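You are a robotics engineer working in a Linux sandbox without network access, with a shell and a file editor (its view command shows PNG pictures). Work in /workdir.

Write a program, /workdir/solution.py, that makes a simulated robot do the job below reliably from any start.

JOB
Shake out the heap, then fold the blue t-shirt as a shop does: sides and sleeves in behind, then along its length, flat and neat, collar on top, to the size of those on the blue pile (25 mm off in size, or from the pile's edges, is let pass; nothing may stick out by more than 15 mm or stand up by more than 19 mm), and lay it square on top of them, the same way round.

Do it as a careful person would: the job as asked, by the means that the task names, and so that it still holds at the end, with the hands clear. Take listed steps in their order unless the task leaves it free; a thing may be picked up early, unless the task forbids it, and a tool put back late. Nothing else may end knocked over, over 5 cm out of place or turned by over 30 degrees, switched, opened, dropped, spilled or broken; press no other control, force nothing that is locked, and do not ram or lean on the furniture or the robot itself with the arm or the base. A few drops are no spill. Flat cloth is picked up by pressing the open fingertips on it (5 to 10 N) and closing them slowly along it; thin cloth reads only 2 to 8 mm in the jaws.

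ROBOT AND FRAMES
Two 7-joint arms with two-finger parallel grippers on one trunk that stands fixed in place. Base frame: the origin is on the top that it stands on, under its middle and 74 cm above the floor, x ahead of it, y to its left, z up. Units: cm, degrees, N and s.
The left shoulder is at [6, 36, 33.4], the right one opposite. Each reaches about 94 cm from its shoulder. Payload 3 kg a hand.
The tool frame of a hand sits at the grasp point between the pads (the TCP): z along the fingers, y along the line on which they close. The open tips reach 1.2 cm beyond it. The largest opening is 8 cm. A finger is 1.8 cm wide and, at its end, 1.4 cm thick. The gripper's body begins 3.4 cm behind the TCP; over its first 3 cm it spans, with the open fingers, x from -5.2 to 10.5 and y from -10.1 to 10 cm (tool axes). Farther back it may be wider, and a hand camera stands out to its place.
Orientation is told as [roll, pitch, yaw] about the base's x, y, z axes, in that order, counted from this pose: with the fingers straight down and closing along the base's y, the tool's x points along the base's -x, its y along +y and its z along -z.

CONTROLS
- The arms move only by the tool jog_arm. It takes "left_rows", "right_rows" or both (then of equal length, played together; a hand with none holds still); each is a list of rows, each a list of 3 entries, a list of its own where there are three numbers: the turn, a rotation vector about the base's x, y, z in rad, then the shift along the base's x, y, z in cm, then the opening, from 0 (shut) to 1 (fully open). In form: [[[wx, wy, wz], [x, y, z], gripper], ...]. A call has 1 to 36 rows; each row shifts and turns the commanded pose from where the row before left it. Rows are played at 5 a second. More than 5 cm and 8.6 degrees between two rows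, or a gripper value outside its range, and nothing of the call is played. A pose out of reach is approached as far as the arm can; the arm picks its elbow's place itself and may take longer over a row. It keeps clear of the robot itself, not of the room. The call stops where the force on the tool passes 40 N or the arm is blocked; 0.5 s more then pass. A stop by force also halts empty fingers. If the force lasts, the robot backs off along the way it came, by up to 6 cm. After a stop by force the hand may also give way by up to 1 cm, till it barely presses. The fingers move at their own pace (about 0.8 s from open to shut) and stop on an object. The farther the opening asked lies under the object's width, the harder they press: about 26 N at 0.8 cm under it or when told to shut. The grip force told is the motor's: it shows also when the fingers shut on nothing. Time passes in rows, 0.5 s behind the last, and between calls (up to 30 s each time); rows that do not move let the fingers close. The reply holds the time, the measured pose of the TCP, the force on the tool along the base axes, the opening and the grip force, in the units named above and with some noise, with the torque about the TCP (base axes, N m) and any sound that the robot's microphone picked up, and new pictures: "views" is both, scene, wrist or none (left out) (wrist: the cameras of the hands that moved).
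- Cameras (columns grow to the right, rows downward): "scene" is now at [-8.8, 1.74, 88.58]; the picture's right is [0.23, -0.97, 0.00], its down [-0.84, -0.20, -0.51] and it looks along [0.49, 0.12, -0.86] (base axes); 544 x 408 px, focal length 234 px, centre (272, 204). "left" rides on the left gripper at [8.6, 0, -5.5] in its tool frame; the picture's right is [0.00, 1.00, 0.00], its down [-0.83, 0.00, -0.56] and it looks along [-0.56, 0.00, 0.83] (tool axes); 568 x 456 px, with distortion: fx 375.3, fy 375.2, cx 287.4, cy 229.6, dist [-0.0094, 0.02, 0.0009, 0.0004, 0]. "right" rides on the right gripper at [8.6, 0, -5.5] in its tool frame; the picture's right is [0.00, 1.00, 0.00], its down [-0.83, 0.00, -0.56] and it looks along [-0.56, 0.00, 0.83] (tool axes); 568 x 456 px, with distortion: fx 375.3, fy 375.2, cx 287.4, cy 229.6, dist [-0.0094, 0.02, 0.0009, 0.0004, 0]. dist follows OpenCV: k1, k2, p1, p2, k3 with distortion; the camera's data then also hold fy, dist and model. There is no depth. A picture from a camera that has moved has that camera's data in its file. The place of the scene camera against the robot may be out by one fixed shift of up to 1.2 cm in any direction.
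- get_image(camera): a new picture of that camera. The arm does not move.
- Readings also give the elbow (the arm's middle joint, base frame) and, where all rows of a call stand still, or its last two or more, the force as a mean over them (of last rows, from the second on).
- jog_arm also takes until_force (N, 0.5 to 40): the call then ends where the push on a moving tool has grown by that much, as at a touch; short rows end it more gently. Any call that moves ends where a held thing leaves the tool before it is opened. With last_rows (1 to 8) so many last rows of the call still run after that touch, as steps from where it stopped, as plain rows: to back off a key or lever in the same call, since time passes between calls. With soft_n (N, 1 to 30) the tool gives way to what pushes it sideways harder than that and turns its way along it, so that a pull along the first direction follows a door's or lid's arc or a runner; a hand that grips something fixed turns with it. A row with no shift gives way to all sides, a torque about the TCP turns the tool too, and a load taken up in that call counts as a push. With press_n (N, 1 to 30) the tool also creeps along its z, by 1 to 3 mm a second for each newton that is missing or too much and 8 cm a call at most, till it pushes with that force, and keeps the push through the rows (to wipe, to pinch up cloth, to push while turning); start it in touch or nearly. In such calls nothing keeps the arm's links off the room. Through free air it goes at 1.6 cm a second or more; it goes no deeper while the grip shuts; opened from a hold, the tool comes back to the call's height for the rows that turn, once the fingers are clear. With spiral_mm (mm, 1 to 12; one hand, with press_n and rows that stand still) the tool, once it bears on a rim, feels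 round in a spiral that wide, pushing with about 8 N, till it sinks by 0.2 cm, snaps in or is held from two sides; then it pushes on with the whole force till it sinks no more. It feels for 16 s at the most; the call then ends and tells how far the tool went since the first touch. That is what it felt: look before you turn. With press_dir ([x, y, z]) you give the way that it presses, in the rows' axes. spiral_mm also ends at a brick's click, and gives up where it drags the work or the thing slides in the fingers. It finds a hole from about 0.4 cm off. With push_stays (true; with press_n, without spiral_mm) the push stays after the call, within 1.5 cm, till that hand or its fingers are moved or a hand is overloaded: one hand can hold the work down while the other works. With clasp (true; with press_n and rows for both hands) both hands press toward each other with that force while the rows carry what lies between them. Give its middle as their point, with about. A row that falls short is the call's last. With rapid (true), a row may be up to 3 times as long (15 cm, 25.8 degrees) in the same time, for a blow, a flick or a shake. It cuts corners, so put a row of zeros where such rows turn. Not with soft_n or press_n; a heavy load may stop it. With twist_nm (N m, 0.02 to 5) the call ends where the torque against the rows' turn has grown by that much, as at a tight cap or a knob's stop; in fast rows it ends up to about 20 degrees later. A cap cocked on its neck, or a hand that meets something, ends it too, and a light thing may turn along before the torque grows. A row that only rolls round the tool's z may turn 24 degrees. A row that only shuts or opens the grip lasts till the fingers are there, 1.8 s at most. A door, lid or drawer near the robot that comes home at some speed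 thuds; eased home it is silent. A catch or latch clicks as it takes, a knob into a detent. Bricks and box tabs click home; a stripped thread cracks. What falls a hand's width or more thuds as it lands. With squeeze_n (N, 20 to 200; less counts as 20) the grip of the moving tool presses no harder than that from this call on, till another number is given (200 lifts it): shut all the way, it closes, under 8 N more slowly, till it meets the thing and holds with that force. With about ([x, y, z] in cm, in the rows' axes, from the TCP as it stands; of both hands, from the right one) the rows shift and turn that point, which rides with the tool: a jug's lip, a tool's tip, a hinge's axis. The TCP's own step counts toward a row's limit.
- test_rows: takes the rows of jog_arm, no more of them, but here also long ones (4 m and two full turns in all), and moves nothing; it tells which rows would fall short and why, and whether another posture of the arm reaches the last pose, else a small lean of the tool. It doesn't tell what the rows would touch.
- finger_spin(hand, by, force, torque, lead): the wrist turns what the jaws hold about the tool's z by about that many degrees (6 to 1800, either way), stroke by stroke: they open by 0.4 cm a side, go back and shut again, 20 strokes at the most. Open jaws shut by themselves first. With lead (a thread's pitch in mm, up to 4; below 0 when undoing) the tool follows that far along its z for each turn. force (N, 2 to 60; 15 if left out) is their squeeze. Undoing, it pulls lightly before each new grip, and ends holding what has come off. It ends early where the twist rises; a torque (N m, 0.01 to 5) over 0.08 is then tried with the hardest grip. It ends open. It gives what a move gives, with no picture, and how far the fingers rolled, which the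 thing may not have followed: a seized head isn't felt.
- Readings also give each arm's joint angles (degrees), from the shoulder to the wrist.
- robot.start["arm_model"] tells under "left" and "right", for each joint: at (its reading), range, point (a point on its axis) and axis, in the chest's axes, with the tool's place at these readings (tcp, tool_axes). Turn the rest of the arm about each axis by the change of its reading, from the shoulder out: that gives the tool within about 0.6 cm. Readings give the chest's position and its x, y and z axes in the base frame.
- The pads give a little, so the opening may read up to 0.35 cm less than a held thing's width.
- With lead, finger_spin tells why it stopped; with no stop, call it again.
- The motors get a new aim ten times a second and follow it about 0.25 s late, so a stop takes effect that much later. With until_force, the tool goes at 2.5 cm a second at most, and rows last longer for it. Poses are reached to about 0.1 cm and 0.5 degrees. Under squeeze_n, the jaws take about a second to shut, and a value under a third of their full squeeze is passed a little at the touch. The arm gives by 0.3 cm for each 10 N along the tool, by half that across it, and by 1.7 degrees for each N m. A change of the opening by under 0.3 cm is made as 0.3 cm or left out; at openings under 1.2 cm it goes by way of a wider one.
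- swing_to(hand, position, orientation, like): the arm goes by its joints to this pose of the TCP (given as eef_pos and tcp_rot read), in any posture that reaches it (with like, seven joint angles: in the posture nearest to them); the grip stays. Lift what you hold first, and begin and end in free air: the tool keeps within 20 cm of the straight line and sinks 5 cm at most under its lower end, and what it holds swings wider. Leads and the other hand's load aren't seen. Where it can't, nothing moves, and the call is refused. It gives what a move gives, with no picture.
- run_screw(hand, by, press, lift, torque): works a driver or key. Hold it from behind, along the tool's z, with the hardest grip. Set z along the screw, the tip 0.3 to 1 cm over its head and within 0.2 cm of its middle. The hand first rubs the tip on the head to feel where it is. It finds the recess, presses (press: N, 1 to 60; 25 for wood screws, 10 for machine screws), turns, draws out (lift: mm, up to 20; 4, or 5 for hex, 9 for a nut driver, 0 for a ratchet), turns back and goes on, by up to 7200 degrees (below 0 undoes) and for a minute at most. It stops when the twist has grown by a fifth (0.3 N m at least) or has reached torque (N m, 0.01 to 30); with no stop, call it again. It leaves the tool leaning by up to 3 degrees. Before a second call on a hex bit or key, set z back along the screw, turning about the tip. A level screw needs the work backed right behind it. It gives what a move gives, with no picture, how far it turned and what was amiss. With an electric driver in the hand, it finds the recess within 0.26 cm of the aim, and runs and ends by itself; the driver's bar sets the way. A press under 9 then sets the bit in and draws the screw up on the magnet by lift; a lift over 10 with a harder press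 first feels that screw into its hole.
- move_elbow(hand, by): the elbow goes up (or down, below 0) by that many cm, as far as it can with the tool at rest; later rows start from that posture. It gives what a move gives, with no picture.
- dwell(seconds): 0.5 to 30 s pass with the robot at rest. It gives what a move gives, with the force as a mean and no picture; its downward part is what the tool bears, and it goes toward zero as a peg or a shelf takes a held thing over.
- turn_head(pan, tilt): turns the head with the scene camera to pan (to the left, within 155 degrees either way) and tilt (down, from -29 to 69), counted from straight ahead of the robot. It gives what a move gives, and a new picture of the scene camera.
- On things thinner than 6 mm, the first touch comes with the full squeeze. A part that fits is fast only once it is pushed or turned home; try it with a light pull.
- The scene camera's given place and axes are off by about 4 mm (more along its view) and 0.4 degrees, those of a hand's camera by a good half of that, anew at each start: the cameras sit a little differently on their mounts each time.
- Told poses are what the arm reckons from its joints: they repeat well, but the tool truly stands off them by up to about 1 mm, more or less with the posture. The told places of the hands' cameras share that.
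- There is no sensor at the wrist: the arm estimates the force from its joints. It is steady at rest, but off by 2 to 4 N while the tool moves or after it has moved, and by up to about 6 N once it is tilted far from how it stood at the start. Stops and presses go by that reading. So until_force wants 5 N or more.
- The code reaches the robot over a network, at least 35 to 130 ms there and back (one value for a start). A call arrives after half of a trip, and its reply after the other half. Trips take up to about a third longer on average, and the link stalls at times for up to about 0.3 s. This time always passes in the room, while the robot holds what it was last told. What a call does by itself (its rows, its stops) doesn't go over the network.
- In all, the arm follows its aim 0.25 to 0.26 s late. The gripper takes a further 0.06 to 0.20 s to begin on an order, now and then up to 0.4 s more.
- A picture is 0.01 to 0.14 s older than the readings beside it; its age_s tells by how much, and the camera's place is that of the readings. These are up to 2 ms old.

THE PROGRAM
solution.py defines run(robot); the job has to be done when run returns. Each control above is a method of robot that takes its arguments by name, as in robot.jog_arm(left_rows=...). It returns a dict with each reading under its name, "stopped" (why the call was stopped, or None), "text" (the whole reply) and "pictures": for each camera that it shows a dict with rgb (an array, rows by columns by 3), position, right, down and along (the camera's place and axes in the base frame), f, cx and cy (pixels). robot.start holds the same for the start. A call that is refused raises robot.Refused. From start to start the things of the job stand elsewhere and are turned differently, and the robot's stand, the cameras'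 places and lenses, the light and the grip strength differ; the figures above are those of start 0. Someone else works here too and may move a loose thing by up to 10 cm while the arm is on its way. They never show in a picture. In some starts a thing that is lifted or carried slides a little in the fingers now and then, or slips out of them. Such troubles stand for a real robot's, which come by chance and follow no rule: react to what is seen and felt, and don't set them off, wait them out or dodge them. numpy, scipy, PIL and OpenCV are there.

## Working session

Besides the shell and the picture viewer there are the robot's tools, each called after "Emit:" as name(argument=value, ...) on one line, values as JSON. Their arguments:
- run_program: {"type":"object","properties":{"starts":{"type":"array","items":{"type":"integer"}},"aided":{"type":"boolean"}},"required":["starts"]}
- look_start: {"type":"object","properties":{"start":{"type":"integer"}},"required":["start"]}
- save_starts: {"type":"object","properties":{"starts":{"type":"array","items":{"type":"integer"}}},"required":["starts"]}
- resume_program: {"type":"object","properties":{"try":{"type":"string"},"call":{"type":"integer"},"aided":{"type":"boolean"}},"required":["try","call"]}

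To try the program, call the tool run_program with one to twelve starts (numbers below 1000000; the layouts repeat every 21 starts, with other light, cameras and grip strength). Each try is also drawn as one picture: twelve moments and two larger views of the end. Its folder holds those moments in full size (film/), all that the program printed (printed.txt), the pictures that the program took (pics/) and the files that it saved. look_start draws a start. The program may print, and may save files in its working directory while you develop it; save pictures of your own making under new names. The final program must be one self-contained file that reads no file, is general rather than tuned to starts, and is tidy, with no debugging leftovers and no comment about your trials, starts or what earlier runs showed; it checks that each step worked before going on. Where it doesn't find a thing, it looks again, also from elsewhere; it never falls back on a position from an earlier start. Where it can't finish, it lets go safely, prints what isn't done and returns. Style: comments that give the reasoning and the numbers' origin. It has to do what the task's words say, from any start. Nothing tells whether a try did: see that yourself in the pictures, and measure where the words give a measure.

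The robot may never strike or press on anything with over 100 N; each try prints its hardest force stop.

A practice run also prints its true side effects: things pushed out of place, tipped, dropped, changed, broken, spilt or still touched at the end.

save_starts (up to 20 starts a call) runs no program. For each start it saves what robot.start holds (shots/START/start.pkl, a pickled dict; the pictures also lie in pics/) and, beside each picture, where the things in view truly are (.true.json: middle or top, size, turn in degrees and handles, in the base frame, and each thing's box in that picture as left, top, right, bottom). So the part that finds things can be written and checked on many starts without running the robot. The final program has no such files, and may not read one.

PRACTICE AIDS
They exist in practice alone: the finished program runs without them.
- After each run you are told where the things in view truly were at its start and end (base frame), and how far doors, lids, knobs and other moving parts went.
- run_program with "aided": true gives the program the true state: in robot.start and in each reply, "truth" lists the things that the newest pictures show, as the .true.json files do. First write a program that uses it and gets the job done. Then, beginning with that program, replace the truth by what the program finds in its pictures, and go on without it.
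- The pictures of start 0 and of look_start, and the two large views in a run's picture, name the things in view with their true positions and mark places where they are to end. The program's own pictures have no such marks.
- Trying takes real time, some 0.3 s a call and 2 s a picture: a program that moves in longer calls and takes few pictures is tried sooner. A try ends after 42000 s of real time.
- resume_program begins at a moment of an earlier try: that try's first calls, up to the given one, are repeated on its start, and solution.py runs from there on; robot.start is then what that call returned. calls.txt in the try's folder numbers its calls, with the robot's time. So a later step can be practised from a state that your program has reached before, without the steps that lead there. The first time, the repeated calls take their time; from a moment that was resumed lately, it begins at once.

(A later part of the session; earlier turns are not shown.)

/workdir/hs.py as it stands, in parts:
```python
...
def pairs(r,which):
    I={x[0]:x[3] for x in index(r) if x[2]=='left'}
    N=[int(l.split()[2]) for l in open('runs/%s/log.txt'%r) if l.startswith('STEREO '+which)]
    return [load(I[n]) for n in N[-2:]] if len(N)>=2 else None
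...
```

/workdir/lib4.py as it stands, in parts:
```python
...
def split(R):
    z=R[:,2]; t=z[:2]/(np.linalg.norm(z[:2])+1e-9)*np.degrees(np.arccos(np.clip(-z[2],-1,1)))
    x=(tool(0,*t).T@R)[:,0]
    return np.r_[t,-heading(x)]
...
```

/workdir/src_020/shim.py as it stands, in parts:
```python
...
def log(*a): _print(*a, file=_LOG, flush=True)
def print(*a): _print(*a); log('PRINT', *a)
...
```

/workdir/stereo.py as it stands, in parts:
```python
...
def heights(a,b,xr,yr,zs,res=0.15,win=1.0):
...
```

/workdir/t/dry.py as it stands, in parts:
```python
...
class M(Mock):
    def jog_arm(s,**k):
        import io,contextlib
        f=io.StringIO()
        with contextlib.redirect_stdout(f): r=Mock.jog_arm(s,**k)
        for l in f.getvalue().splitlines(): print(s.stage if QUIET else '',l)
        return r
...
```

View /workdir/runs/020_start0/film.png

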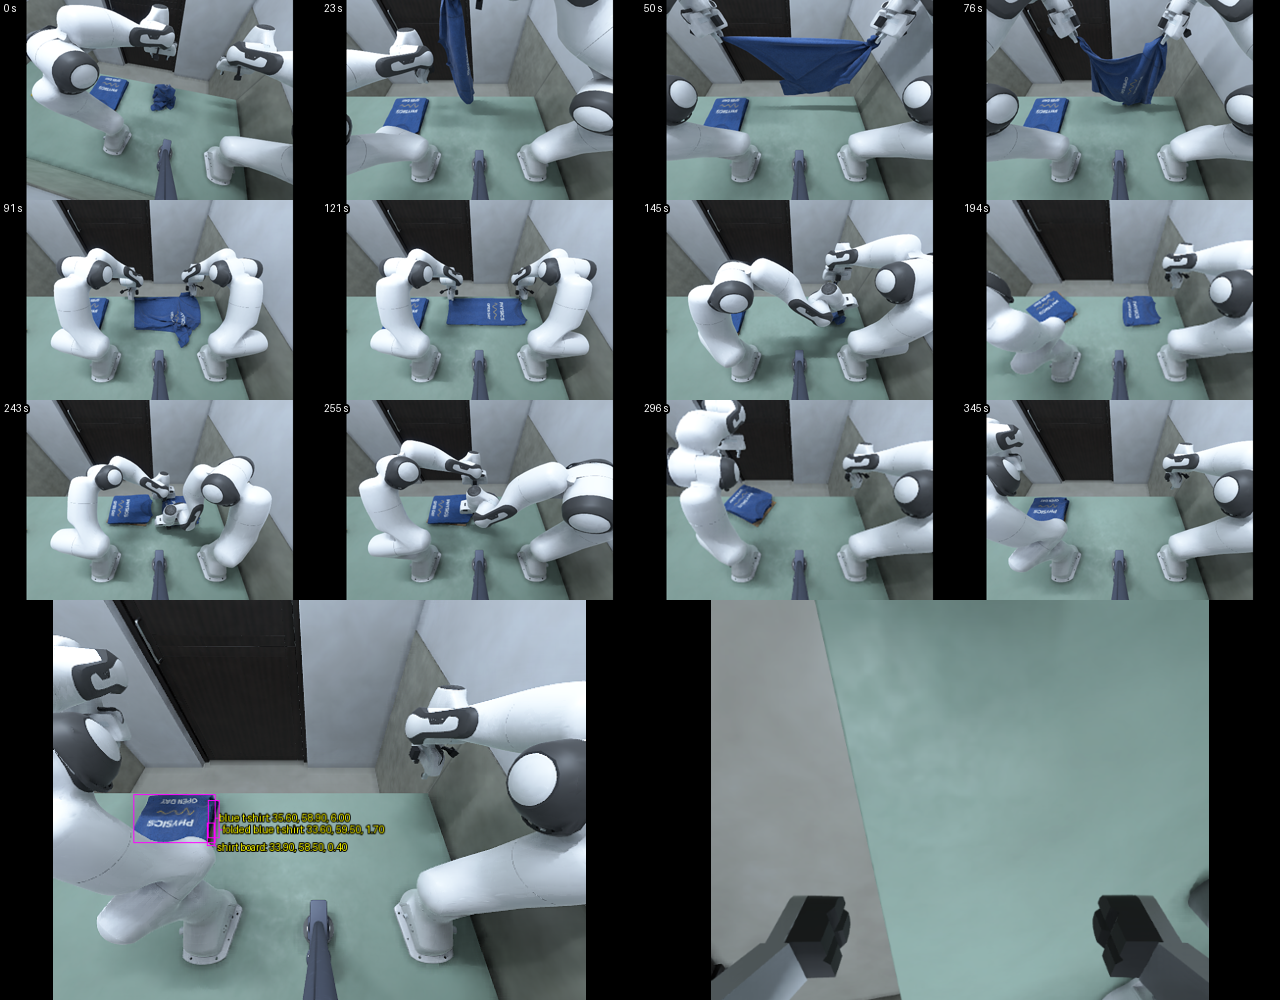

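```bash
cd /workdir; ./lg 020_start0 190 | grep -v "^   pic" | sed -n 1,140p
```

```text
1 turn_head t=1.2 real=2 L [53.16,16.31,36.15] [0,0,0] 8.0 F [-0.1,0.0,-0.1] R [50.32,-29.67,34.34] [0,0,0] 8.0 F [0.0,0.0,0.0] 
   truth [[42.9,20.2,0.4],[45.6,9.8,0.2],[31.2,18.9,1.2],[49.7,17.7,0.1]] [40.6,-0.1,0.5] 0.12 14.4 [[50.8,19.9,0.3],[29.2,17.4,0.7],[36.6,-0.1,1.0],[51.3,4.5,6.1]] [43.8,10.8,4.4]
== find_pile
2 jog_arm t=3.2 real=3 L [47.96,59.8,45.04] [0,34,0] 8.0 F [0.1,1.1,2.1] R [50.03,-38.03,25.99] [10,0,90] 8.0 F [-0.7,1.7,-1.1] 
   truth [[42.9,20.2,0.4],[45.6,9.8,0.2],[31.2,18.9,1.2],[49.7,17.7,0.1]] [40.6,-0.1,0.5] 0.12 14.4 [[50.8,19.9,0.3],[29.2,17.4,0.7],[36.6,-0.1,1.0],[51.3,4.5,6.1]] [43.8,10.8,4.4]
--> find_pile Rect(35.3 60.0 a=2.0 35.2x27.5) [('folde',35.1,60.3,92.0),('folde',34.5,59.8,89.0)]
== pick_up
3 jog_arm t=6.5 real=3 L [42.99,-0.1,50.94] [-9,27,-6] 8.0 F [1.0,3.5,0.4] R [50.07,-37.94,26.05] [10,0,90] 8.0 F [0.5,0.9,-2.8] 
   truth [[42.9,20.2,0.4],[45.6,9.8,0.2],[31.2,18.9,1.2],[49.7,17.7,0.1]] [40.6,-0.1,0.5] 0.12 14.4 [[50.8,19.9,0.3],[29.2,17.4,0.7],[36.6,-0.1,1.0],[51.3,4.5,6.1]] [43.8,10.8,4.4]
4 jog_arm t=9.2 real=2 L [47.03,42.04,40.01] [0,0,-90] 8.0 F [1.1,1.0,1.2] R [40.03,-12.09,27.92] [0,0,66] 8.0 F [-0.2,2.3,-3.0] 
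   truth [[42.9,20.2,0.4],[45.6,9.8,0.2],[31.2,18.9,1.2],[49.7,17.7,0.1]] [40.6,-0.1,0.5] 0.12 14.4 [[50.8,19.9,0.3],[29.2,17.4,0.7],[36.6,-0.1,1.0],[51.3,4.5,6.1]] [43.8,10.8,4.4]
5 jog_arm t=10.6 real=1 L [47.01,42.08,40.02] [0,0,-90] 8.0 F [0.6,2.5,0.1] R [30.99,15.63,20.05] [0,0,66] 8.0 F [1.7,0.7,-2.2] 
   truth [[42.9,20.2,0.4],[45.6,9.8,0.2],[31.2,18.9,1.2],[49.7,17.7,0.1]] [40.6,-0.1,0.5] 0.12 14.4 [[50.8,19.9,0.3],[29.2,17.4,0.7],[36.6,-0.1,1.0],[51.3,4.5,6.1]] [43.8,10.8,4.4]
== pinch {'right': ([np.float64(31.011075635676704),np.float64(15.608050008359468),1.45],array([[-0.4,-0.9, 0. ],
       [-0.9, 0.4, 0. ],
       [ 0. , 0. ,-1. ]]))} 1.0
6 jog_arm t=11.6 real=8 L [47.02,42.03,40.02] [0,0,-90] 8.0 F [0.8,2.4,-0.1] R [30.98,15.63,8.49] [0,0,66] 8.0 F [0.7,2.3,-1.0] 
   truth [[42.9,20.2,0.4],[45.6,9.8,0.2],[31.2,18.9,1.2],[49.7,17.7,0.1]] [40.6,-0.1,0.5] 0.12 14.4 [[50.8,19.9,0.3],[29.2,17.4,0.7],[36.6,-0.1,1.0],[51.3,4.5,6.1]] [43.8,10.8,4.4]
7 jog_arm t=16.9 real=214 L [47.02,42.04,40.02] [0,0,-90] 8.0 F [0.7,2.5,-0.1] R [31.22,15.74,1.88] [0,-1,66] 0.78 F [1.7,2.4,11.6] 
   truth [[42.9,20.4,0.4],[45.5,9.7,0.2],[30.7,18.3,1.5],[49.8,17.8,0.1]] [39.6,0.0,0.4] 0.12 12.5 [[50.9,19.9,0.3],[31.7,20.2,1.0],[32.7,2.4,0.2],[51.6,6.0,0.1]] [42.9,11.3,3.8]
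--> pinch None r [31.2 15.7  1.9] 0.78 11.6
== take_lowest right
8 jog_arm t=19.6 real=63 L [47.09,32.95,36.0] [0,0,-90] 8.0 F [1.6,3.1,1.1] R [45.9,9.71,79.55] [-19,-64,102] 0.75 F [-0.4,0.8,-4.4] 
   truth [[54.5,11.6,10.0],[41.5,8.9,31.6],[44.4,11.2,81.0],[38.1,9.9,15.9]] [49.4,19.9,49.5] 0.08 83.1 [[47.9,22.5,42.1],[36.6,8.2,15.4],[45.0,1.5,19.3],[56.2,12.7,11.5]] [46.3,10.3,43.8]
9 jog_arm t=22.7 real=64 L [47.09,32.99,36.02] [0,0,-90] 8.0 F [0.9,2.2,0.6] R [45.83,9.95,79.41] [-18,-64,101] 0.75 F [0.9,-0.6,-4.6] 
   truth [[52.1,11.8,9.0],[40.9,9.1,31.5],[44.4,11.4,80.8],[41.4,10.9,15.0]] [51.7,18.9,49.4] 0.06 82.9 [[52.0,21.0,41.8],[40.6,13.2,21.0],[41.0,5.1,15.6],[52.7,5.5,26.3]] [46.5,10.6,43.4]
10 jog_arm t=26.1 real=92 L [46.05,18.04,30.06] [0,10,-90] 8.0 F [0.2,1.8,0.7] R [45.92,-38.09,40.01] [10,-10,89] 0.72 F [2.2,1.8,-1.9] 
   truth [[49.6,1.2,0.2],[41.8,-26.6,2.3],[44.5,-36.0,40.2],[38.2,-14.2,0.5]] [47.0,-27.0,10.4] 0.18 41.7 [[51.2,0.8,1.0],[36.5,-16.2,1.0],[45.3,-42.0,37.9],[52.9,-35.8,8.8]] [47.5,-28.2,11.
== pinch {'left': ([np.float64(48.48529953260456),np.float64(-0.1873806550200805),1.3],array([[-0.1, 1. , 0. ],
       [ 1. , 0.1, 0. ],
       [ 0. , 0. ,-1. ]]))} 1.0
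11 jog_arm t=27.6 real=38 L [48.52,-0.21,8.3] [0,0,-84] 8.0 F [1.5,1.8,1.2] R [45.93,-38.08,40.01] [10,-10,89] 0.72 F [0.3,0.5,-2.2] 
   truth [[49.6,1.2,0.2],[41.8,-26.6,2.3],[44.5,-35.9,40.2],[38.2,-14.2,0.5]] [46.8,-27.5,10.4] 0.18 41.7 [[51.2,0.8,1.0],[36.5,-16.2,1.0],[44.9,-41.9,13.6],[52.2,-37.2,14.4]] [47.5,-28.3,11
12 jog_arm t=41.8 real=264 L [48.46,-0.22,1.25] [0,0,-84] 0.46 F [0.1,0.5,2.4] R [45.93,-38.05,39.98] [10,-10,89] 0.72 F [0.4,0.6,-2.3] 
   truth [[48.3,0.2,0.6],[41.8,-26.6,2.3],[44.5,-35.9,40.1],[38.2,-14.2,0.5]] [46.8,-27.6,10.3] 0.17 41.7 [[48.2,1.1,1.3],[36.5,-16.2,1.0],[45.0,-41.9,13.6],[52.3,-37.2,14.4]] [47.5,-28.3,11
--> pinch None l [48.5 -0.2  1.2] 0.46 2.4
== hold_up
13 jog_arm t=44.4 real=52 L [46.94,25.05,59.92] [-13,-20,-88] 0.46 F [-0.5,1.5,-2.1] R [47.05,-25.03,60.05] [13,-19,88] 0.72 F [0.1,0.4,-3.3] 
   truth [[46.7,25.3,59.2],[46.4,3.6,22.7],[45.7,-22.9,60.6],[45.4,9.2,7.9]] [39.0,-18.9,29.4] 0.18 62.2 [[46.8,26.3,59.5],[36.2,-22.4,36.2],[48.2,-28.3,57.4],[46.8,26.3,59.5]] [47.2,-3.8,38
== widen 77.0
14 jog_arm t=50.5 real=106 L [47.04,37.49,59.93] [-13,-20,-88] 0.46 F [-0.2,-3.7,0.8] R [47.12,-37.4,59.94] [12,-20,88] 0.72 F [-1.0,6.9,-3.0] stopped in row 27 (left hand): the force on the
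   truth [[46.8,37.7,59.2],[45.1,1.7,34.5],[45.8,-35.4,60.5],[46.5,8.8,16.4]] [43.6,-25.6,30.2] 0.12 62.1 [[47.0,38.7,59.6],[46.7,-39.8,57.4],[48.6,-39.2,56.8],[47.0,38.7,59.6]] [46.9,-6.2,4
--> widen 74.89 
15 jog_arm t=51.3 real=17 L [46.88,35.96,60.07] [-12,-20,-88] 0.46 F [0.5,-0.7,0.2] R [46.93,-36.03,60.09] [12,-19,88] 0.72 F [1.1,3.8,-2.2] 
   truth [[46.7,36.2,59.3],[45.1,1.6,32.1],[45.6,-33.9,60.6],[46.2,8.5,14.5]] [42.6,-25.4,29.9] 0.11 62.2 [[46.8,37.2,59.8],[46.8,37.2,59.8],[46.4,-38.5,57.7],[48.4,-38.1,57.1]] [46.9,-6.1,4
16 jog_arm t=53.6 real=42 L [46.89,35.9,60.02] [-12,-20,-88] 0.46 F [0.3,0.1,0.2] R [46.94,-36.07,60.1] [13,-20,87] 0.72 F [3.1,4.6,-2.6] 
   truth [[46.7,36.1,59.3],[45.1,1.6,31.9],[45.6,-34.0,60.7],[47.2,8.4,14.5]] [42.7,-25.5,29.8] 0.1 62.3 [[46.8,37.1,59.8],[46.4,-38.5,57.7],[48.4,-38.2,57.1],[46.8,37.1,59.8]] [46.9,-6.1,45
--> hold_up ('diagonal',np.float64(43.0)) {'left': (0,0.8),'right': (2,2.5)}
== change_corner right 0.6 43.0
17 jog_arm t=57.6 real=77 L [49.93,34.92,19.05] [-16,-10,-89] 0.46 F [0.0,1.6,-0.1] R [49.94,-35.01,19.01] [15,-10,89] 0.7 F [0.8,2.8,-3.1] 
   truth [[49.7,35.3,18.4],[33.6,1.0,1.6],[48.5,-32.9,19.3],[21.7,7.7,0.1]] [30.2,-26.6,0.2] 0.44 20.8 [[49.9,36.2,19.0],[19.9,11.1,0.9],[33.5,-34.0,0.2],[51.1,-37.6,16.1]] [43.0,-6.4,7.4]
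18 jog_arm t=60.9 real=63 L [49.96,34.97,19.0] [-16,-10,-89] 0.46 F [-0.3,1.4,0.6] R [36.09,0.51,32.02] [18,17,83] 8.0 F [0.3,2.8,-2.7] 
   truth [[49.7,35.3,18.3],[32.2,4.0,1.7],[50.9,-32.6,3.7],[20.3,8.9,0.1]] [32.0,-23.7,0.2] 0.46 20.2 [[49.9,36.2,19.0],[17.7,12.0,0.7],[35.8,-30.4,0.2],[55.1,-31.7,2.9]] [43.1,-1.5,2.3]
== pinch {'right': ([np.float64(19.02850650854217),np.float64(11.205042626542038),1.3],array([[-0.6,-0.8, 0. ],
       [-0.8, 0.6, 0. ],
       [ 0. , 0. ,-1. ]]))} 1.0
19 jog_arm t=62.6 real=25 L [49.94,35.01,19.01] [-16,-10,-89] 0.46 F [0.2,1.2,-0.1] R [19.04,11.17,8.34] [0,0,54] 8.0 F [0.0,2.1,-0.9] 
   truth [[49.7,35.3,18.3],[32.2,4.0,1.7],[50.9,-32.6,3.7],[20.3,8.9,0.1]] [32.0,-23.7,0.2] 0.46 20.2 [[49.9,36.3,19.0],[17.7,12.0,0.7],[35.8,-30.4,0.2],[55.1,-31.7,2.9]] [43.1,-1.5,2.3]
20 jog_arm t=72.6 real=175 L [49.96,34.97,19.01] [-16,-10,-89] 0.46 F [0.1,1.2,0.2] R [19.14,11.37,1.63] [0,0,54] 0.64 F [0.5,0.8,10.4] 
   truth [[49.7,35.3,18.3],[30.0,5.6,1.7],[51.2,-31.5,3.7],[18.3,10.5,0.0]] [30.7,-22.1,0.2] 0.47 20.2 [[49.9,36.2,19.0],[16.9,9.7,0.9],[34.9,-29.1,0.2],[55.3,-30.4,3.2]] [41.9,-0.3,2.2]
--> pinch None r [19.1 11.4  1.6] 0.64 10.4
== hold_up
21 jog_arm t=76.2 real=67 L [46.99,20.79,60.05] [-12,-20,-88] 0.46 F [1.4,2.1,-0.7] R [46.73,-20.9,59.64] [12,-19,87] 0.46 F [-0.1,2.5,-3.1] 
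   truth [[46.8,21.0,59.3],[47.0,14.4,19.0],[56.7,-12.9,1.3],[45.9,-21.1,57.4]] [42.5,-24.6,23.1] 0.13 61.6 [[46.9,22.0,59.8],[38.7,-23.9,15.9],[48.0,-27.2,28.1],[52.2,20.5,17.2]] [47.2,-4.6
== widen 77.0
22 jog_arm t=80.5 real=63 L [46.94,28.44,60.01] [-12,-20,-88] 0.43 F [1.0,-2.7,0.5] R [46.71,-28.57,59.63] [13,-20,88] 0.46 F [-1.2,5.4,-2.3] stopped in row 18 (left hand): the force on the 
   truth [[46.8,28.7,59.5],[45.8,28.8,16.9],[52.7,-10.7,0.1],[45.8,-28.9,57.5]] [45.2,-24.8,23.9] 0.1 61.9 [[45.8,28.8,16.9],[44.9,-30.1,54.8],[49.0,-29.9,44.0],[46.9,29.7,59.8]] [47.2,-4.6,
--> widen 57.010000000000005 
23 jog_arm t=81.7 real=19 L [47.05,24.4,60.03] [-13,-20,-87] 0.43 F [0.3,-0.3,0.8] R [47.08,-30.38,69.96] [6,-20,90] 0.46 F [-0.2,4.8,-2.4] 
   truth [[46.9,24.7,59.5],[46.2,19.1,16.9],[49.2,-21.0,3.6],[46.4,-30.7,67.7]] [47.0,-31.9,33.4] 0.09 72.1 [[47.0,25.6,59.8],[47.0,25.6,59.8],[43.7,-33.8,26.1],[52.3,-32.5,38.4]] [47.1,-11.
24 jog_arm t=84.5 real=39 L [47.05,24.4,60.08] [-13,-20,-87] 0.43 F [-0.4,-0.8,0.3] R [47.08,-30.39,70.03] [6,-20,90] 0.46 F [0.4,4.1,-3.9] 
   truth [[46.9,24.7,59.5],[47.3,19.1,16.8],[49.7,-18.0,4.6],[46.4,-30.6,67.7]] [45.6,-31.2,33.3] 0.09 72.2 [[47.0,25.6,59.9],[47.0,25.6,59.9],[42.4,-31.3,25.8],[50.0,-33.8,51.9]] [47.3,-10.
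--> hold_up ('side,front',np.float64(42.0)) {'left': (0,0.7),'right': (3,2.4)}
== lay_face_up
25 swing_to t=86.0 real=18 L [47.06,24.4,60.06] [-13,-20,-87] 0.43 F [-0.7,-0.9,0.3] R [47.03,-30.35,70.14] [6,-20,90] 0.46 F [0.7,5.3,-2.1] 
   truth [[46.9,24.7,59.5],[47.6,19.3,16.9],[49.7,-18.5,4.6],[46.4,-30.6,67.8]] [45.9,-31.2,33.5] 0.09 72.2 [[47.0,25.6,59.9],[47.0,25.6,59.9],[42.6,-31.7,26.0],[50.0,-33.8,47.6]] [47.3,-10.
26 jog_arm t=91.2 real=80 L [53.02,23.82,3.04] [-26,0,-90] 0.41 F [0.5,1.3,3.2] R [58.1,-29.84,3.05] [25,0,90] 0.43 F [0.1,4.4,-0.7] 
   truth [[52.8,24.3,2.6],[25.4,18.4,0.2],[20.2,-17.0,0.1],[56.7,-30.8,1.3]] [25.0,-28.6,1.5] 0.56 7.5 [[53.1,25.0,3.3],[24.3,18.6,0.8],[29.1,-33.6,1.5],[58.6,-31.9,2.6]] [35.8,-10.6,1.4]
27 jog_arm t=93.7 real=28 L [56.06,23.89,15.0] [-25,0,-90] 4.03 F [-0.6,1.7,2.5] R [61.04,-29.84,14.8] [25,0,90] 4.03 F [-0.3,1.7,0.0] 
   truth [[59.2,20.2,1.1],[25.5,18.4,0.2],[20.1,-17.0,0.1],[59.0,-30.8,0.5]] [24.9,-28.6,1.4] 0.58 7.5 [[59.7,20.4,0.0],[24.3,18.6,0.8],[13.6,-20.7,2.1],[59.1,-32.9,-0.2]] [36.0,-11.1,1.1]
== fold_sides
== fold_line
28 jog_arm t=96.7 real=14 L [43.07,0.02,50.88] [-9,27,-5] 8.0 F [-1.1,1.1,1.3] R [50.03,-37.94,25.99] [10,0,90] 8.0 F [1.0,2.5,-2.3] 
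   truth [[59.2,20.2,1.1],[25.5,18.4,0.2],[20.1,-17.0,0.1],[59.0,-30.8,0.5]] [24.9,-28.6,1.4] 0.58 7.5 [[59.7,20.4,0.0],[24.3,18.6,0.8],[13.6,-20.7,2.1],[59.1,-32.9,-0.2]] [36.0,-11.1,1.1]
--> fold_line {'left': array([48.8,20.5]),'right': array([ 36.5,-36.5])} 
29 jog_arm t=99.3 real=2 L [48.7,17.41,22.07] [0,0,-90] 4.61 F [0.3,0.8,3.5] R [36.5,-34.91,22.01] [10,0,90] 4.61 F [-1.0,2.3,-0.3] 
   truth [[59.2,20.2,1.1],[25.5,18.4,0.2],[20.1,-17.0,0.1],[59.0,-30.8,0.5]] [24.9,-28.6,1.4] 0.58 7.5 [[59.7,20.4,0.0],[24.3,18.6,0.8],[13.6,-20.7,2.1],[59.1,-32.9,-0.2]] [36.0,-11.1,1.1]
== pinch_through {'left': ([np.float64(48.8),np.float64(17.5),1.2],array([[-0., 1., 0.],
       [ 1., 0., 0.],
       [ 0., 0.,-1.]])),'right': ([np.float64(36.5),np.float64(-34.9),1.3],array([[-0.,-1., 0.],
       [-1., 0., 0.],
       [ 0., 0.,-1.]]))} 0.58 {'left': 0.27,'right': 0.13} (0,-1.5,0)
== pinch {'left': ([np.float64(48.8),np.float64(17.5),1.2],array([[-0., 1., 0.],
       [ 1., 0., 0.],
       [ 0., 0.,-1.]])),'right': ([np.float64(36.5),np.float64(-34.9),1.3],array([[-0.,-1., 0.],
       [-1., 0., 0.],
       [ 0., 0.,-1.]]))} 0.58
30 jog_arm t=100.7 real=1 L [48.84,17.55,8.23] [0,0,-90] 4.61 F [0.8,2.2,2.0] R [36.44,-34.91,8.63] [7,32,94] 4.61 F [-0.4,0.7,-2.2] 
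   truth [[59.2,20.2,1.1],[25.5,18.4,0.2],[20.1,-17.0,0.1],[59.0,-30.8,0.5]] [24.9,-28.6,1.4] 0.58 7.5 [[59.7,20.4,0.0],[24.3,18.6,0.8],[13.6,-20.7,2.1],[59.1,-32.9,-0.2]] [36.0,-11.1,1.1]
31 jog_arm t=110.1 real=113 L [48.87,17.42,1.45] [0,0,-90] 0.35 F [-1.1,1.4,9.9] R [36.66,-34.86,1.78] [0,32,90] 0.35 F [0.6,1.9,6.6] 
   truth [[56.8,20.5,1.4],[25.8,18.5,0.2],[20.1,-17.0,0.1],[56.7,-32.5,2.0]] [26.2,-29.5,1.6] 0.57 7.5 [[57.4,20.8,0.3],[24.6,18.7,0.8],[14.8,-21.9,2.1],[59.1,-33.1,0.4]] [35.9,-11.3,1.2]
--> pinch None l [48.9 17.4  1.4] 0.35 9.9 r [ 36.7 -34.9   1.8] 0.35 6.6
32 jog_arm t=111.5 real=18 L [48.77,17.47,1.95] [0,0,-90] 0.35 F [0.4,2.1,0.8] R [36.48,-34.93,2.35] [0,32,90] 0.32 F [0.3,1.7,-1.9] 
   truth [[57.1,20.6,1.5],[25.8,18.5,0.2],[20.1,-17.0,0.1],[56.3,-32.6,2.1]] [26.1,-29.4,1.7] 0.57 7.5 [[57.7,20.9,0.4],[24.6,18.7,0.8],[14.8,-21.9,2.1],[59.9,-32.4,0.1]] [35.9,-11.3,1.2]
--> pinch_through 0 [0.35,0.32]
33 jog_arm t=114.6 real=47 L [48.19,20.01,52.13] [-5,0,-90] 0.35 F [-0.8,0.7,-1.0] R [48.18,-33.87,52.06] [5,0,90] 0.32 F [0.6,4.0,-4.6] 
   truth [[50.9,25.0,43.2],[45.0,25.4,16.4],[47.9,-27.8,2.6],[54.2,-25.3,32.6]] [49.4,-34.9,39.5] 0.15 52.7 [[50.9,25.0,43.2],[44.1,25.2,17.4],[48.4,-37.7,32.6],[51.0,-38.4,32.4]] [48.4,-9.6
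== widen 63.4
34 jog_arm t=117.2 real=34 L [48.19,24.68,51.99] [-5,0,-90] 0.35 F [1.1,-3.6,-1.7] R [48.19,-38.56,52.01] [5,0,90] 0.32 F [0.6,6.8,-1.4] 
   truth [[52.4,26.7,43.6],[45.1,25.5,16.2],[44.8,-24.8,3.9],[53.2,-23.5,35.2]] [49.5,-37.1,38.6] 0.13 52.4 [[52.6,26.9,42.4],[44.6,25.4,17.5],[47.3,-38.4,45.7],[50.3,-39.8,31.0]] [47.9,-8.7
--> widen 63.24 
35 jog_arm t=121.3 real=60 L [53.06,24.33,2.44] [-30,0,-90] 0.35 F [-1.7,-0.9,2.4] R [53.09,-38.4,2.45] [30,0,90] 0.32 F [-0.9,4.9,0.1] 
   truth [[47.4,26.7,0.4],[32.8,25.6,0.2],[46.8,-23.9,0.1],[39.2,-25.9,0.5]] [40.3,-37.8,0.2] 0.48 3.1 [[54.1,27.1,2.3],[29.4,26.7,1.1],[29.0,-37.7,1.3],[52.4,-38.9,1.2]] [41.0,-8.8,1.0]
36 jog_arm t=123.5 real=18 L [58.08,24.4,14.5] [-30,0,-90] 2.84 F [-0.9,1.8,-0.1] R [58.12,-38.42,14.48] [30,0,90] 2.81 F [-0.3,2.5,-1.8] 
   truth [[47.3,26.8,0.4],[32.7,25.6,0.2],[46.9,-23.4,0.1],[39.2,-25.5,0.5]] [40.5,-37.2,0.2] 0.5 3.1 [[54.5,27.4,1.7],[29.3,26.8,1.1],[29.4,-37.4,1.4],[54.0,-35.9,2.1]] [40.9,-8.3,0.8]
== see_strip
37 jog_arm t=126.0 real=2 L [42.93,-0.03,51.01] [-9,28,-5] 7.97 F [1.1,2.1,1.3] R [49.97,-37.97,25.96] [10,0,90] 8.0 F [-0.6,0.7,-1.4] 
   truth [[47.3,26.8,0.4],[32.7,25.6,0.2],[46.9,-23.4,0.1],[39.2,-25.5,0.5]] [40.5,-37.2,0.2] 0.5 3.1 [[54.5,27.4,1.7],[29.3,26.8,1.1],[29.4,-37.4,1.4],[54.0,-35.9,2.1]] [40.9,-8.3,0.8]
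38 jog_arm t=127.2 real=1 L [47.1,-9.04,39.94] [-2,33,-1] 7.97 F [-0.3,4.7,1.1] R [49.98,-37.94,25.94] [10,0,90] 8.0 F [-0.9,1.3,-1.2] 
   truth [[47.3,26.8,0.4],[32.7,25.6,0.2],[46.9,-23.4,0.1],[39.2,-25.5,0.5]] [40.5,-37.2,0.2] 0.5 3.1 [[54.5,27.4,1.7],[29.3,26.8,1.1],[29.4,-37.4,1.4],[54.0,-35.9,2.1]] [40.9,-8.3,0.8]
STEREO strip 38
39 jog_arm t=129.0 real=1 L [47.03,4.93,39.98] [0,34,0] 7.97 F [1.2,2.9,1.9] R [49.98,-37.98,25.92] [10,0,90] 8.0 F [-0.1,1.3,-0.6] 
   truth [[47.3,26.8,0.4],[32.7,25.6,0.2],[46.9,-23.4,0.1],[39.2,-25.5,0.5]] [40.5,-37.2,0.2] 0.5 3.1 [[54.5,27.4,1.7],[29.3,26.8,1.1],[29.4,-37.4,1.4],[54.0,-35.9,2.1]] [40.9,-8.3,0.8]
STEREO strip 39
--> see_strip (Rect(40.2 -22.6 a=89.8 34.3x26.0),array([1.6,0.2])) ('top_z 3.1',None)
== fold_length Rect(40.2 -22.6 a=89.8 34.3x26.0)
40 jog_arm t=132.0 real=2 L [28.71,8.56,24.06] [0,5,180] 6.76 F [2.3,1.1,1.4] R [51.69,-19.43,24.04] [0,-20,-180] 6.79 F [-0.5,3.0,-2.1] 
   truth [[47.3,26.8,0.4],[32.7,25.6,0.2],[46.9,-23.4,0.1],[39.2,-25.5,0.5]] [40.5,-37.2,0.2] 0.5 3.1 [[54.5,27.4,1.7],[29.3,26.8,1.1],[29.4,-37.4,1.4],[54.0,-35.9,2.1]] [40.9,-8.3,0.8]
41 jog_arm t=133.7 real=1 L [28.97,-5.32,16.02] [0,5,-180] 6.76 F [0.2,2.0,0.4] R [51.59,-5.59,16.09] [0,-20,179] 6.79 F [-1.6,4.0,-2.4] 
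   truth [[47.3,26.8,0.4],[32.7,25.6,0.2],[46.9,-23.4,0.1],[39.2,-25.5,0.5]] [40.5,-37.2,0.2] 0.5 3.1 [[54.5,27.4,1.7],[29.3,26.8,1.1],[29.4,-37.4,1.4],[54.0,-35.9,2.1]] [40.9,-8.3,0.8]
== pinch_through {'left': (array([28.8,-5.4, 1.4]),array([[ 1. ,-0. , 0.1],
       [-0. ,-1. ,-0. ],
       [ 0.1,-0. ,-1. ]])),'right': (array([51.7,-5.5, 1.4]),array([[ 0.9,-0. ,-0.3],
       [-0. ,-1. , 0. ],
       [-0.3, 0. ,-0.9]]))} 0.85 {'left': 0.45,'right': 0.45}
== pinch {'left': (array([28.8,-5.4, 1.4]),array([[ 1. ,-0. , 0.1],
       [-0. ,-1. ,-0. ],
       [ 0.1,-0. ,-1. ]])),'right': (array([51.7,-5.5, 1.4]),array([[ 0.9,-0. ,-0.3],
       [-0. ,-1. , 0. ],
       [-0.3, 0. ,-0.9]]))} 0.85
```

```bash
cd /workdir; cat hs.py; cat st.py; cat t/held.py; cat lp.py
```

```text
"""height maps from the stereo pairs: hs.py RUN which starts..."""
import sys,re,numpy as np,cv2
from lp import index
from util import *
from stereo import heights
def pairs(r,which):
    I={x[0]:x[3] for x in index(r) if x[2]=='left'}
    N=[int(l.split()[2]) for l in open('runs/%s/log.txt'%r) if l.startswith('STEREO '+which)]
    return [load(I[n]) for n in N[-2:]] if len(N)>=2 else None
if __name__=='__main__':
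  rows=[]
  for s in sys.argv[3:]:
    P=pairs('%s_start%s'%(sys.argv[1],s),sys.argv[2])
    if not P: continue
    c=(np.array(P[0]['position'])+P[1]['position'])/2
    z0=0 if sys.argv[2] in('strip','packet') else 4.7
    xr,yr=(c[0]-21,c[0]+24),(c[1]-22,c[1]+22)
    if sys.argv[2]=='strip': xr,yr=(22,60),(-42,30)
    zs=np.arange(z0-1,z0+6.5,0.1); H,C,inf=heights(*P,xr,yr,zs)
    im=cv2.applyColorMap(np.clip((H-z0)/5*255,0,255).astype(np.uint8),cv2.COLORMAP_TURBO); im[C<0.3]=0
    for i in range(15,H.shape[0],22):
        for j in range(10,H.shape[1]-10,28):
            if C[i,j]>0.3: cv2.putText(im,'%d'%round((H[i,j]-z0)*10),(j-8,i+4),0,0.33,(255,255,255),1)
    t=np.clip(top(P[1],xr,yr,0.15,z0+2)*1.3,0,255).astype(np.uint8); cv2.putText(t,s,(25,280),0,0.8,(0,0,0),2)
    rows.append(np.hstack([t,im]))
  n=2 if sys.argv[2]!='strip' else 1
  while len(rows)%n: rows.append(rows[0]*0)
  cv2.imwrite('/tmp/m.png',np.vstack([np.hstack(rows[i:i+n]) for i in range(0,len(rows),n)]))
"""stages of a run as top views: st.py RUN starts..."""
import sys,re,cv2,numpy as np
from lp import index
from util import top,load
def campos(f): return np.array(load(f)['position'])
def stage_pics(r):
    I=[x for x in index(r) if x[2]=='left' and x[3]]
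    def first(st,k=0):
        L=[x for x in I if x[1]==st]; return L[k][3] if L else None
    pk=[x for x in I if x[1]=='see_packet']
    return dict(lay=first('fold_line'),strip=first('see_strip'),packet=pk[0][3] if pk else None,stack=first('check_stack'),end=I[-1][3] if first('return_pile') or first('check_stack') else None)
if __name__=='__main__':
  rows=[]
  for s in sys.argv[2:]:
    r='%s_start%s'%(sys.argv[1],s); P=stage_pics(r); row=[]
    for k,xr,yr,z in (('lay',(15,65),(-42,30),.3),('strip',(15,65),(-45,32),1),('packet',(15,65),(-42,6),2),('stack',(17,67),(-3,47),6),('end',None,None,6)):
        if k=='end':
            c=campos(P[k]) if P[k] else [35,60]; xr,yr=(8,58),(c[1]-30,c[1]+16)
        w=len(np.arange(yr[1],yr[0],-.2)); im=top(load(P[k]),xr,yr,.2,z)[:250] if P[k] else np.zeros((250,w,3),np.uint8)
        row.append(im[:,:{'end':230}.get(k,999)])
    im=np.hstack(row); cv2.putText(im,s,(25,240),0,0.8,(0,0,0),2); rows.append(im)
  cv2.imwrite('/tmp/m.png',np.vstack(rows))
import sys,os; sys.path.insert(0,'/workdir'); sys.path.insert(0,'/workdir/t'); os.chdir('/workdir')
from see import *
from lp import index
from util import top
import cv2
ims=[]
for s in (0,11,14,15,19,3,6,12,17,20):
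    I=index('020_start%d'%s)
    x=[x for x in I if x[2]=='scene' and x[1]=='fold_line' and x[3]][-1]
    st=[x for x in I if x[1]=='see_strip' and x[2]=='left'][0]
    for f in (x[3],st[3]):
        v=View(load(f),1.0); P=MAP[max(v.things(),key=lambda t:t[(np.abs(MAP-[40,-5])<10).all(-1)].sum())]
        P=P[P[:,1]<33]
        near=[P[np.abs(P[:,1]-y)<.6,0].min(initial=99) for y in range(26,-38,-4)]
        print(s,x[0] if f==x[3] else '  ',np.array(near))
    ims.append(np.clip(1.4*top(load(x[3]),(15,62),(-42,34),.2,1),0,255).astype(np.uint8))
cv2.imwrite('/tmp/m.png',np.vstack([np.hstack(ims[i:i+4]+[ims[0]*0]*(4-len(ims[i:i+4]))) for i in range(0,10,4)]))
"""Pictures by log position: pics(run) -> list of (call n, stage, cam, file, line)"""
import re,glob,cv2,numpy as np,pickle,os
def index(r):
    cache='/tmp/idx_%s.pkl'%r
    if os.path.exists(cache): return pickle.load(open(cache,'rb'))
    F={}
    for f in sorted(glob.glob('runs/%s/pics/*.png'%r)):
        F.setdefault((f.split('_')[-1][:-4],int(cv2.imread(f)[::37,::41].sum())),f)
    out=[];stage='';n=0;line=''
    for l in open('runs/%s/log.txt'%r):
        m=re.match(r'(\d+) (\w+) t=',l)
        if m: n=int(m.group(1)); line=l
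        elif l.startswith('== ') and l.split()[1] not in('pinch','widen','pinch_through'): stage=l.split()[1]
        elif l.startswith('   pic'):
            _,c,k=l.split(); out.append((n,stage,c,F.get((c,int(k))),line))
    pickle.dump(out,open(cache,'wb')); return out
```

```bash
cd /workdir; cat > prof.py <<'EOF'
"""height profiles across the fold, in the frame of the hands' release: prof.py RUN which starts"""
import sys,re,numpy as np,cv2
from hs import pairs
from stereo import heights
from scipy import ndimage as ndi
np.set_printoptions(linewidth=220)
def release(r):
    L=open('runs/%s/log.txt'%r).read().split('== draw_onto_pile')[-1].split('== check_stack')[0]
    best=None
    for l in L.splitlines():
        m=re.match(r'\d+ jog_arm.* L (\[.*?\]) \[.*?\] ([\d.]+) F.* R (\[.*?\]) \[.*?\] ([\d.]+) F',l)
        if m and float(m.group(2))<1.5 and eval(m.group(1))[2]>5.5: best=np.array(eval(m.group(1))),np.array(eval(m.group(3)))
    return best
if __name__=='__main__':
  for s in sys.argv[3:]:
    r='%s_start%s'%(sys.argv[1],s)
    for which in sys.argv[2].split(','):
      P=pairs(r,which)
      if not P: continue
      l,rr=release(r); c=(l+rr)[:2]/2; v=(rr-l)[:2]; v/=np.linalg.norm(v); u=np.array([v[1],-v[0]])
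      xr,yr=(c[0]-18,c[0]+18),(c[1]-14,c[1]+8)
      H,C,inf=heights(*P,xr,yr,np.arange(3.7,11.2,0.1))
      print(s,which,'release',l,rr)
      A=np.arange(-10,6.1,1.0); print('   along',*['%3d'%a for a in A])
      for b in (-11,-7,-3.5,0,3.5,7,11):
        p=c+A[:,None]*u+b*v; ij=np.array([(xr[1]-p[:,0])/0.15,(yr[1]-p[:,1])/0.15])
        h=ndi.map_coordinates(H,ij,order=0,mode='nearest'); k=ndi.map_coordinates(C,ij,order=0,mode='nearest')
        print('   %5.1f'%b,*['%3d'%round((x-4.7)*10) if y>0.3 else '  .' for x,y in zip(h,k)])
EOF
sed -n 1,60p stereo.py; python3 prof.py 020 stack 0 11 19 15 14 6
```

```text
import sys
from util import *; from montage import montage
from scipy import ndimage as ndi
def plane(c,X,Y,z,g):
    uv=project(c,np.stack([X,Y,X*0+z],-1)).astype(np.float32)
    return cv2.remap(g,uv[...,0],uv[...,1],cv2.INTER_LINEAR)
def band(c):
    g=np.log(c['rgb'].astype(np.float32).sum(2)+20)
    d=cv2.GaussianBlur(g,(0,0),1.0)-cv2.GaussianBlur(g,(0,0),4)
    return np.tanh(d/0.02).astype(np.float32)
def heights(a,b,xr,yr,zs,res=0.15,win=1.0):
    X,Y=np.meshgrid(np.arange(xr[1],xr[0],-res),np.arange(yr[1],yr[0],-res),indexing='ij')
    ga,gb=band(a),band(b); S=lambda v:cv2.GaussianBlur(v,(0,0),win/res)
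    best=None
    for dx in (-0.3,-0.15,0,0.15,0.3):
        C=[]
        for z in zs:
            A,B=plane(a,X,Y,z,ga),plane(b,X+dx,Y,z,gb)
            C.append(S(A*B)/np.sqrt(S(A*A)*S(B*B)+1e-6))
        C=np.array(C); sc=C.max(0).mean()
        if best is None or sc>best[0]: best=(sc,dx,C)
    C=best[2]; return zs[C.argmax(0)],C.max(0),best[:2]
def show(a,b,xr,yr,z0=0):
    zs=np.arange(z0-1,z0+6.5,0.1); H,C,inf=heights(a,b,xr,yr,zs); print(inf)
    im=cv2.applyColorMap(np.clip((H-z0)/5*255,0,255).astype(np.uint8),cv2.COLORMAP_TURBO); im[C<0.3]=0
    for i in range(15,H.shape[0],22):
        for j in range(10,H.shape[1]-10,28):
            if C[i,j]>0.3: cv2.putText(im,'%d'%round((H[i,j]-z0)*10),(j-8,i+4),0,0.33,(255,255,255),1)
    return [np.clip(top(b,xr,yr,0.15,z0+1.5)*1.3,0,255).astype(np.uint8),im]
if __name__=='__main__':
    r='runs/015_start3/pics/%03d_left.png'
    ims=show(load(r%60),load(r%61),(22,58),(-45,15))+show(load(r%62),load(r%63),(22,58),(-25,35))+show(load(r%77),load(r%79),(22,58),(-10,50))
    montage(ims,'/tmp/m.png',2,800)
0 stack release [54.23 37.42  7.83] [29.3  36.7   7.67]
   along -10  -9  -8  -7  -6  -5  -4  -3  -2  -1   0   1   2   3   4   5   6
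   -11.0  24  28  29  28  28  28  26  22  21  21  28  28   .  11  11   9   7
    -7.0  21  22  22  22  21  22  24  25  24  24  29  30   .   .   9   7   7
    -3.5  21  20  17  15  13  13  17  19  21  22  24  27   .   .   4   4   3
     0.0  19  20  19  17  15  14  13  14  16  17  23  24   .   .   3   3   3
     3.5  21  21  19  18  17  16  16  17  18  20  23  25  64   .   3   3   0
     7.0  27  26  21  16  15  15  16  18  20  21  25  28   .   .   4   2   1
    11.0  31  30  28  26  23  22  20  20  21  24  27  30   .   2   2   5   5
11 stack release [52.53 34.26  7.71] [27.81 36.22  7.77]
   along -10  -9  -8  -7  -6  -5  -4  -3  -2  -1   0   1   2   3   4   5   6
   -11.0  19  21  23  25  28  28  28  24  22  22  21   .   3   3   3   3   1
    -7.0  18  18  18  19  23  34  35  33  30  30  31  57  59   8   7   7   5
    -3.5  22  22  24  25  26  29  37  35  35  35  36  37  57   .   7   7   4
     0.0  21  20  20  20  24  30  35  36  35  34  34  35  44   .   5   5   5
     3.5  19  19  19  20  23  26  33  36  36  34  34  34   .   .   8   8  12
     7.0  18  19  22  27  28  33  39  39  37  36  37  37  37   .  10  11   .
    11.0  27  30  32  33  32  31  31  28  28  31  36  36  33  33  29  27   .
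19 stack release [50.91 38.6   7.72] [27.53 37.88  7.66]
   along -10  -9  -8  -7  -6  -5  -4  -3  -2  -1   0   1   2   3   4   5   6
   -11.0  28  28  28  27  25  23  47  15  15  16  19  19  17   .  -7  -8  -9
    -7.0  20  20  20  21  21  19  18  19  20  21  22  22   .   .  -5  -8  -8
    -3.5  23  23  23  21  19  17  16  17  17  20  21  22   .  -9  -9  -9  -9
     0.0  22  22  21  17  15  14  14  15  17  21  22  22   .   .  -9  -9  -9
     3.5  23  21  19  19  19  18  18  22  24  25  26  27   .   .  -9  -9 -10
     7.0  21  22  25  27  28  28  28  29  29  28  28  29  31   .  -8  -8  -8
    11.0  18  20  24  27  29  31  29  26  24  23  24   .   .   .  -7  -7  -9
15 stack release [53.89 38.75  7.73] [30.34 38.48  7.74]
   along -10  -9  -8  -7  -6  -5  -4  -3  -2  -1   0   1   2   3   4   5   6
   -11.0  22  23  24  23  21  21  23  19  16  18  24  27  28  28  27  25  63
    -7.0  21  22  22  24  27  29  29  29  29  29  31  32  26  21  21  21  17
    -3.5  17  17  17  18  20  27  30  30  29  29  30  29  23  16  16  14  13
     0.0  11  13  16  17  18  20  29  30  29  27  27  27   .   4   3   3   1
     3.5  14  13  14  16  17  21  29  29  27  26  26  27  33   .  -7  -8  -8
     7.0  15  15  16  21  26  28  29  27  26  25  25  25  30  30 -10 -10 -10
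    11.0  20  20  20  20  25  29  29  64  23  23  22  19   8   2  -4  -6  -6
14 stack release [52.87 37.11  7.69] [29.16 37.52  7.74]
   along -10  -9  -8  -7  -6  -5  -4  -3  -2  -1   0   1   2   3   4   5   6
   -11.0  25  25  24  22  22  23  23  21  18  18  18  17   .  -7 -10 -10 -10
    -7.0  22  24  24  24  23  25  27  28  27  27  25   .   .  -3  -8 -10 -10
    -3.5  24  26  27  26  24  24  27  30  30  29  27  17  13   . -10 -10 -10
     0.0  21  21  23  25  27  28  31  34  33  29  27   .   .   . -10 -10 -10
     3.5  24  24  26  31  33  35  37  36  33  32  32  34   . -10 -10 -10 -10
     7.0  23  22  23  29  37  40  40  39  36  35  34  35  40  -7  -8  -8 -10
    11.0  27  27  28  29  30  31  31  34  32  32  32  33  33  32  29  29  11
6 stack release [53.04 33.74  7.79] [28.49 35.67  7.82]
   along -10  -9  -8  -7  -6  -5  -4  -3  -2  -1   0   1   2   3   4   5   6
   -11.0  18  18  20  22  25  28  32  30  27  24  23  22  21  19   . -10 -10
    -7.0  12  12  12  11  15  32  32  31  29  28  27  27  52  53  -5  -8 -10
    -3.5  17  16  14  14  18  21  32  32  30  30  31  31  54  54  -7 -10 -10
     0.0  15  15  16  16  19  21  30  30  30  31  33  34  57  57  -4  -9 -10
     3.5  11  12  12  12  14  26  29  29  29  29  33  35  60  61  -3  -8 -10
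     7.0  19  21  22  22  23  26  27  27  28  30  33  38  36  33   .   . -10
    11.0  23  23  24  25  24  24  24  24  24  25  28  39  37  35   .   . -10
```

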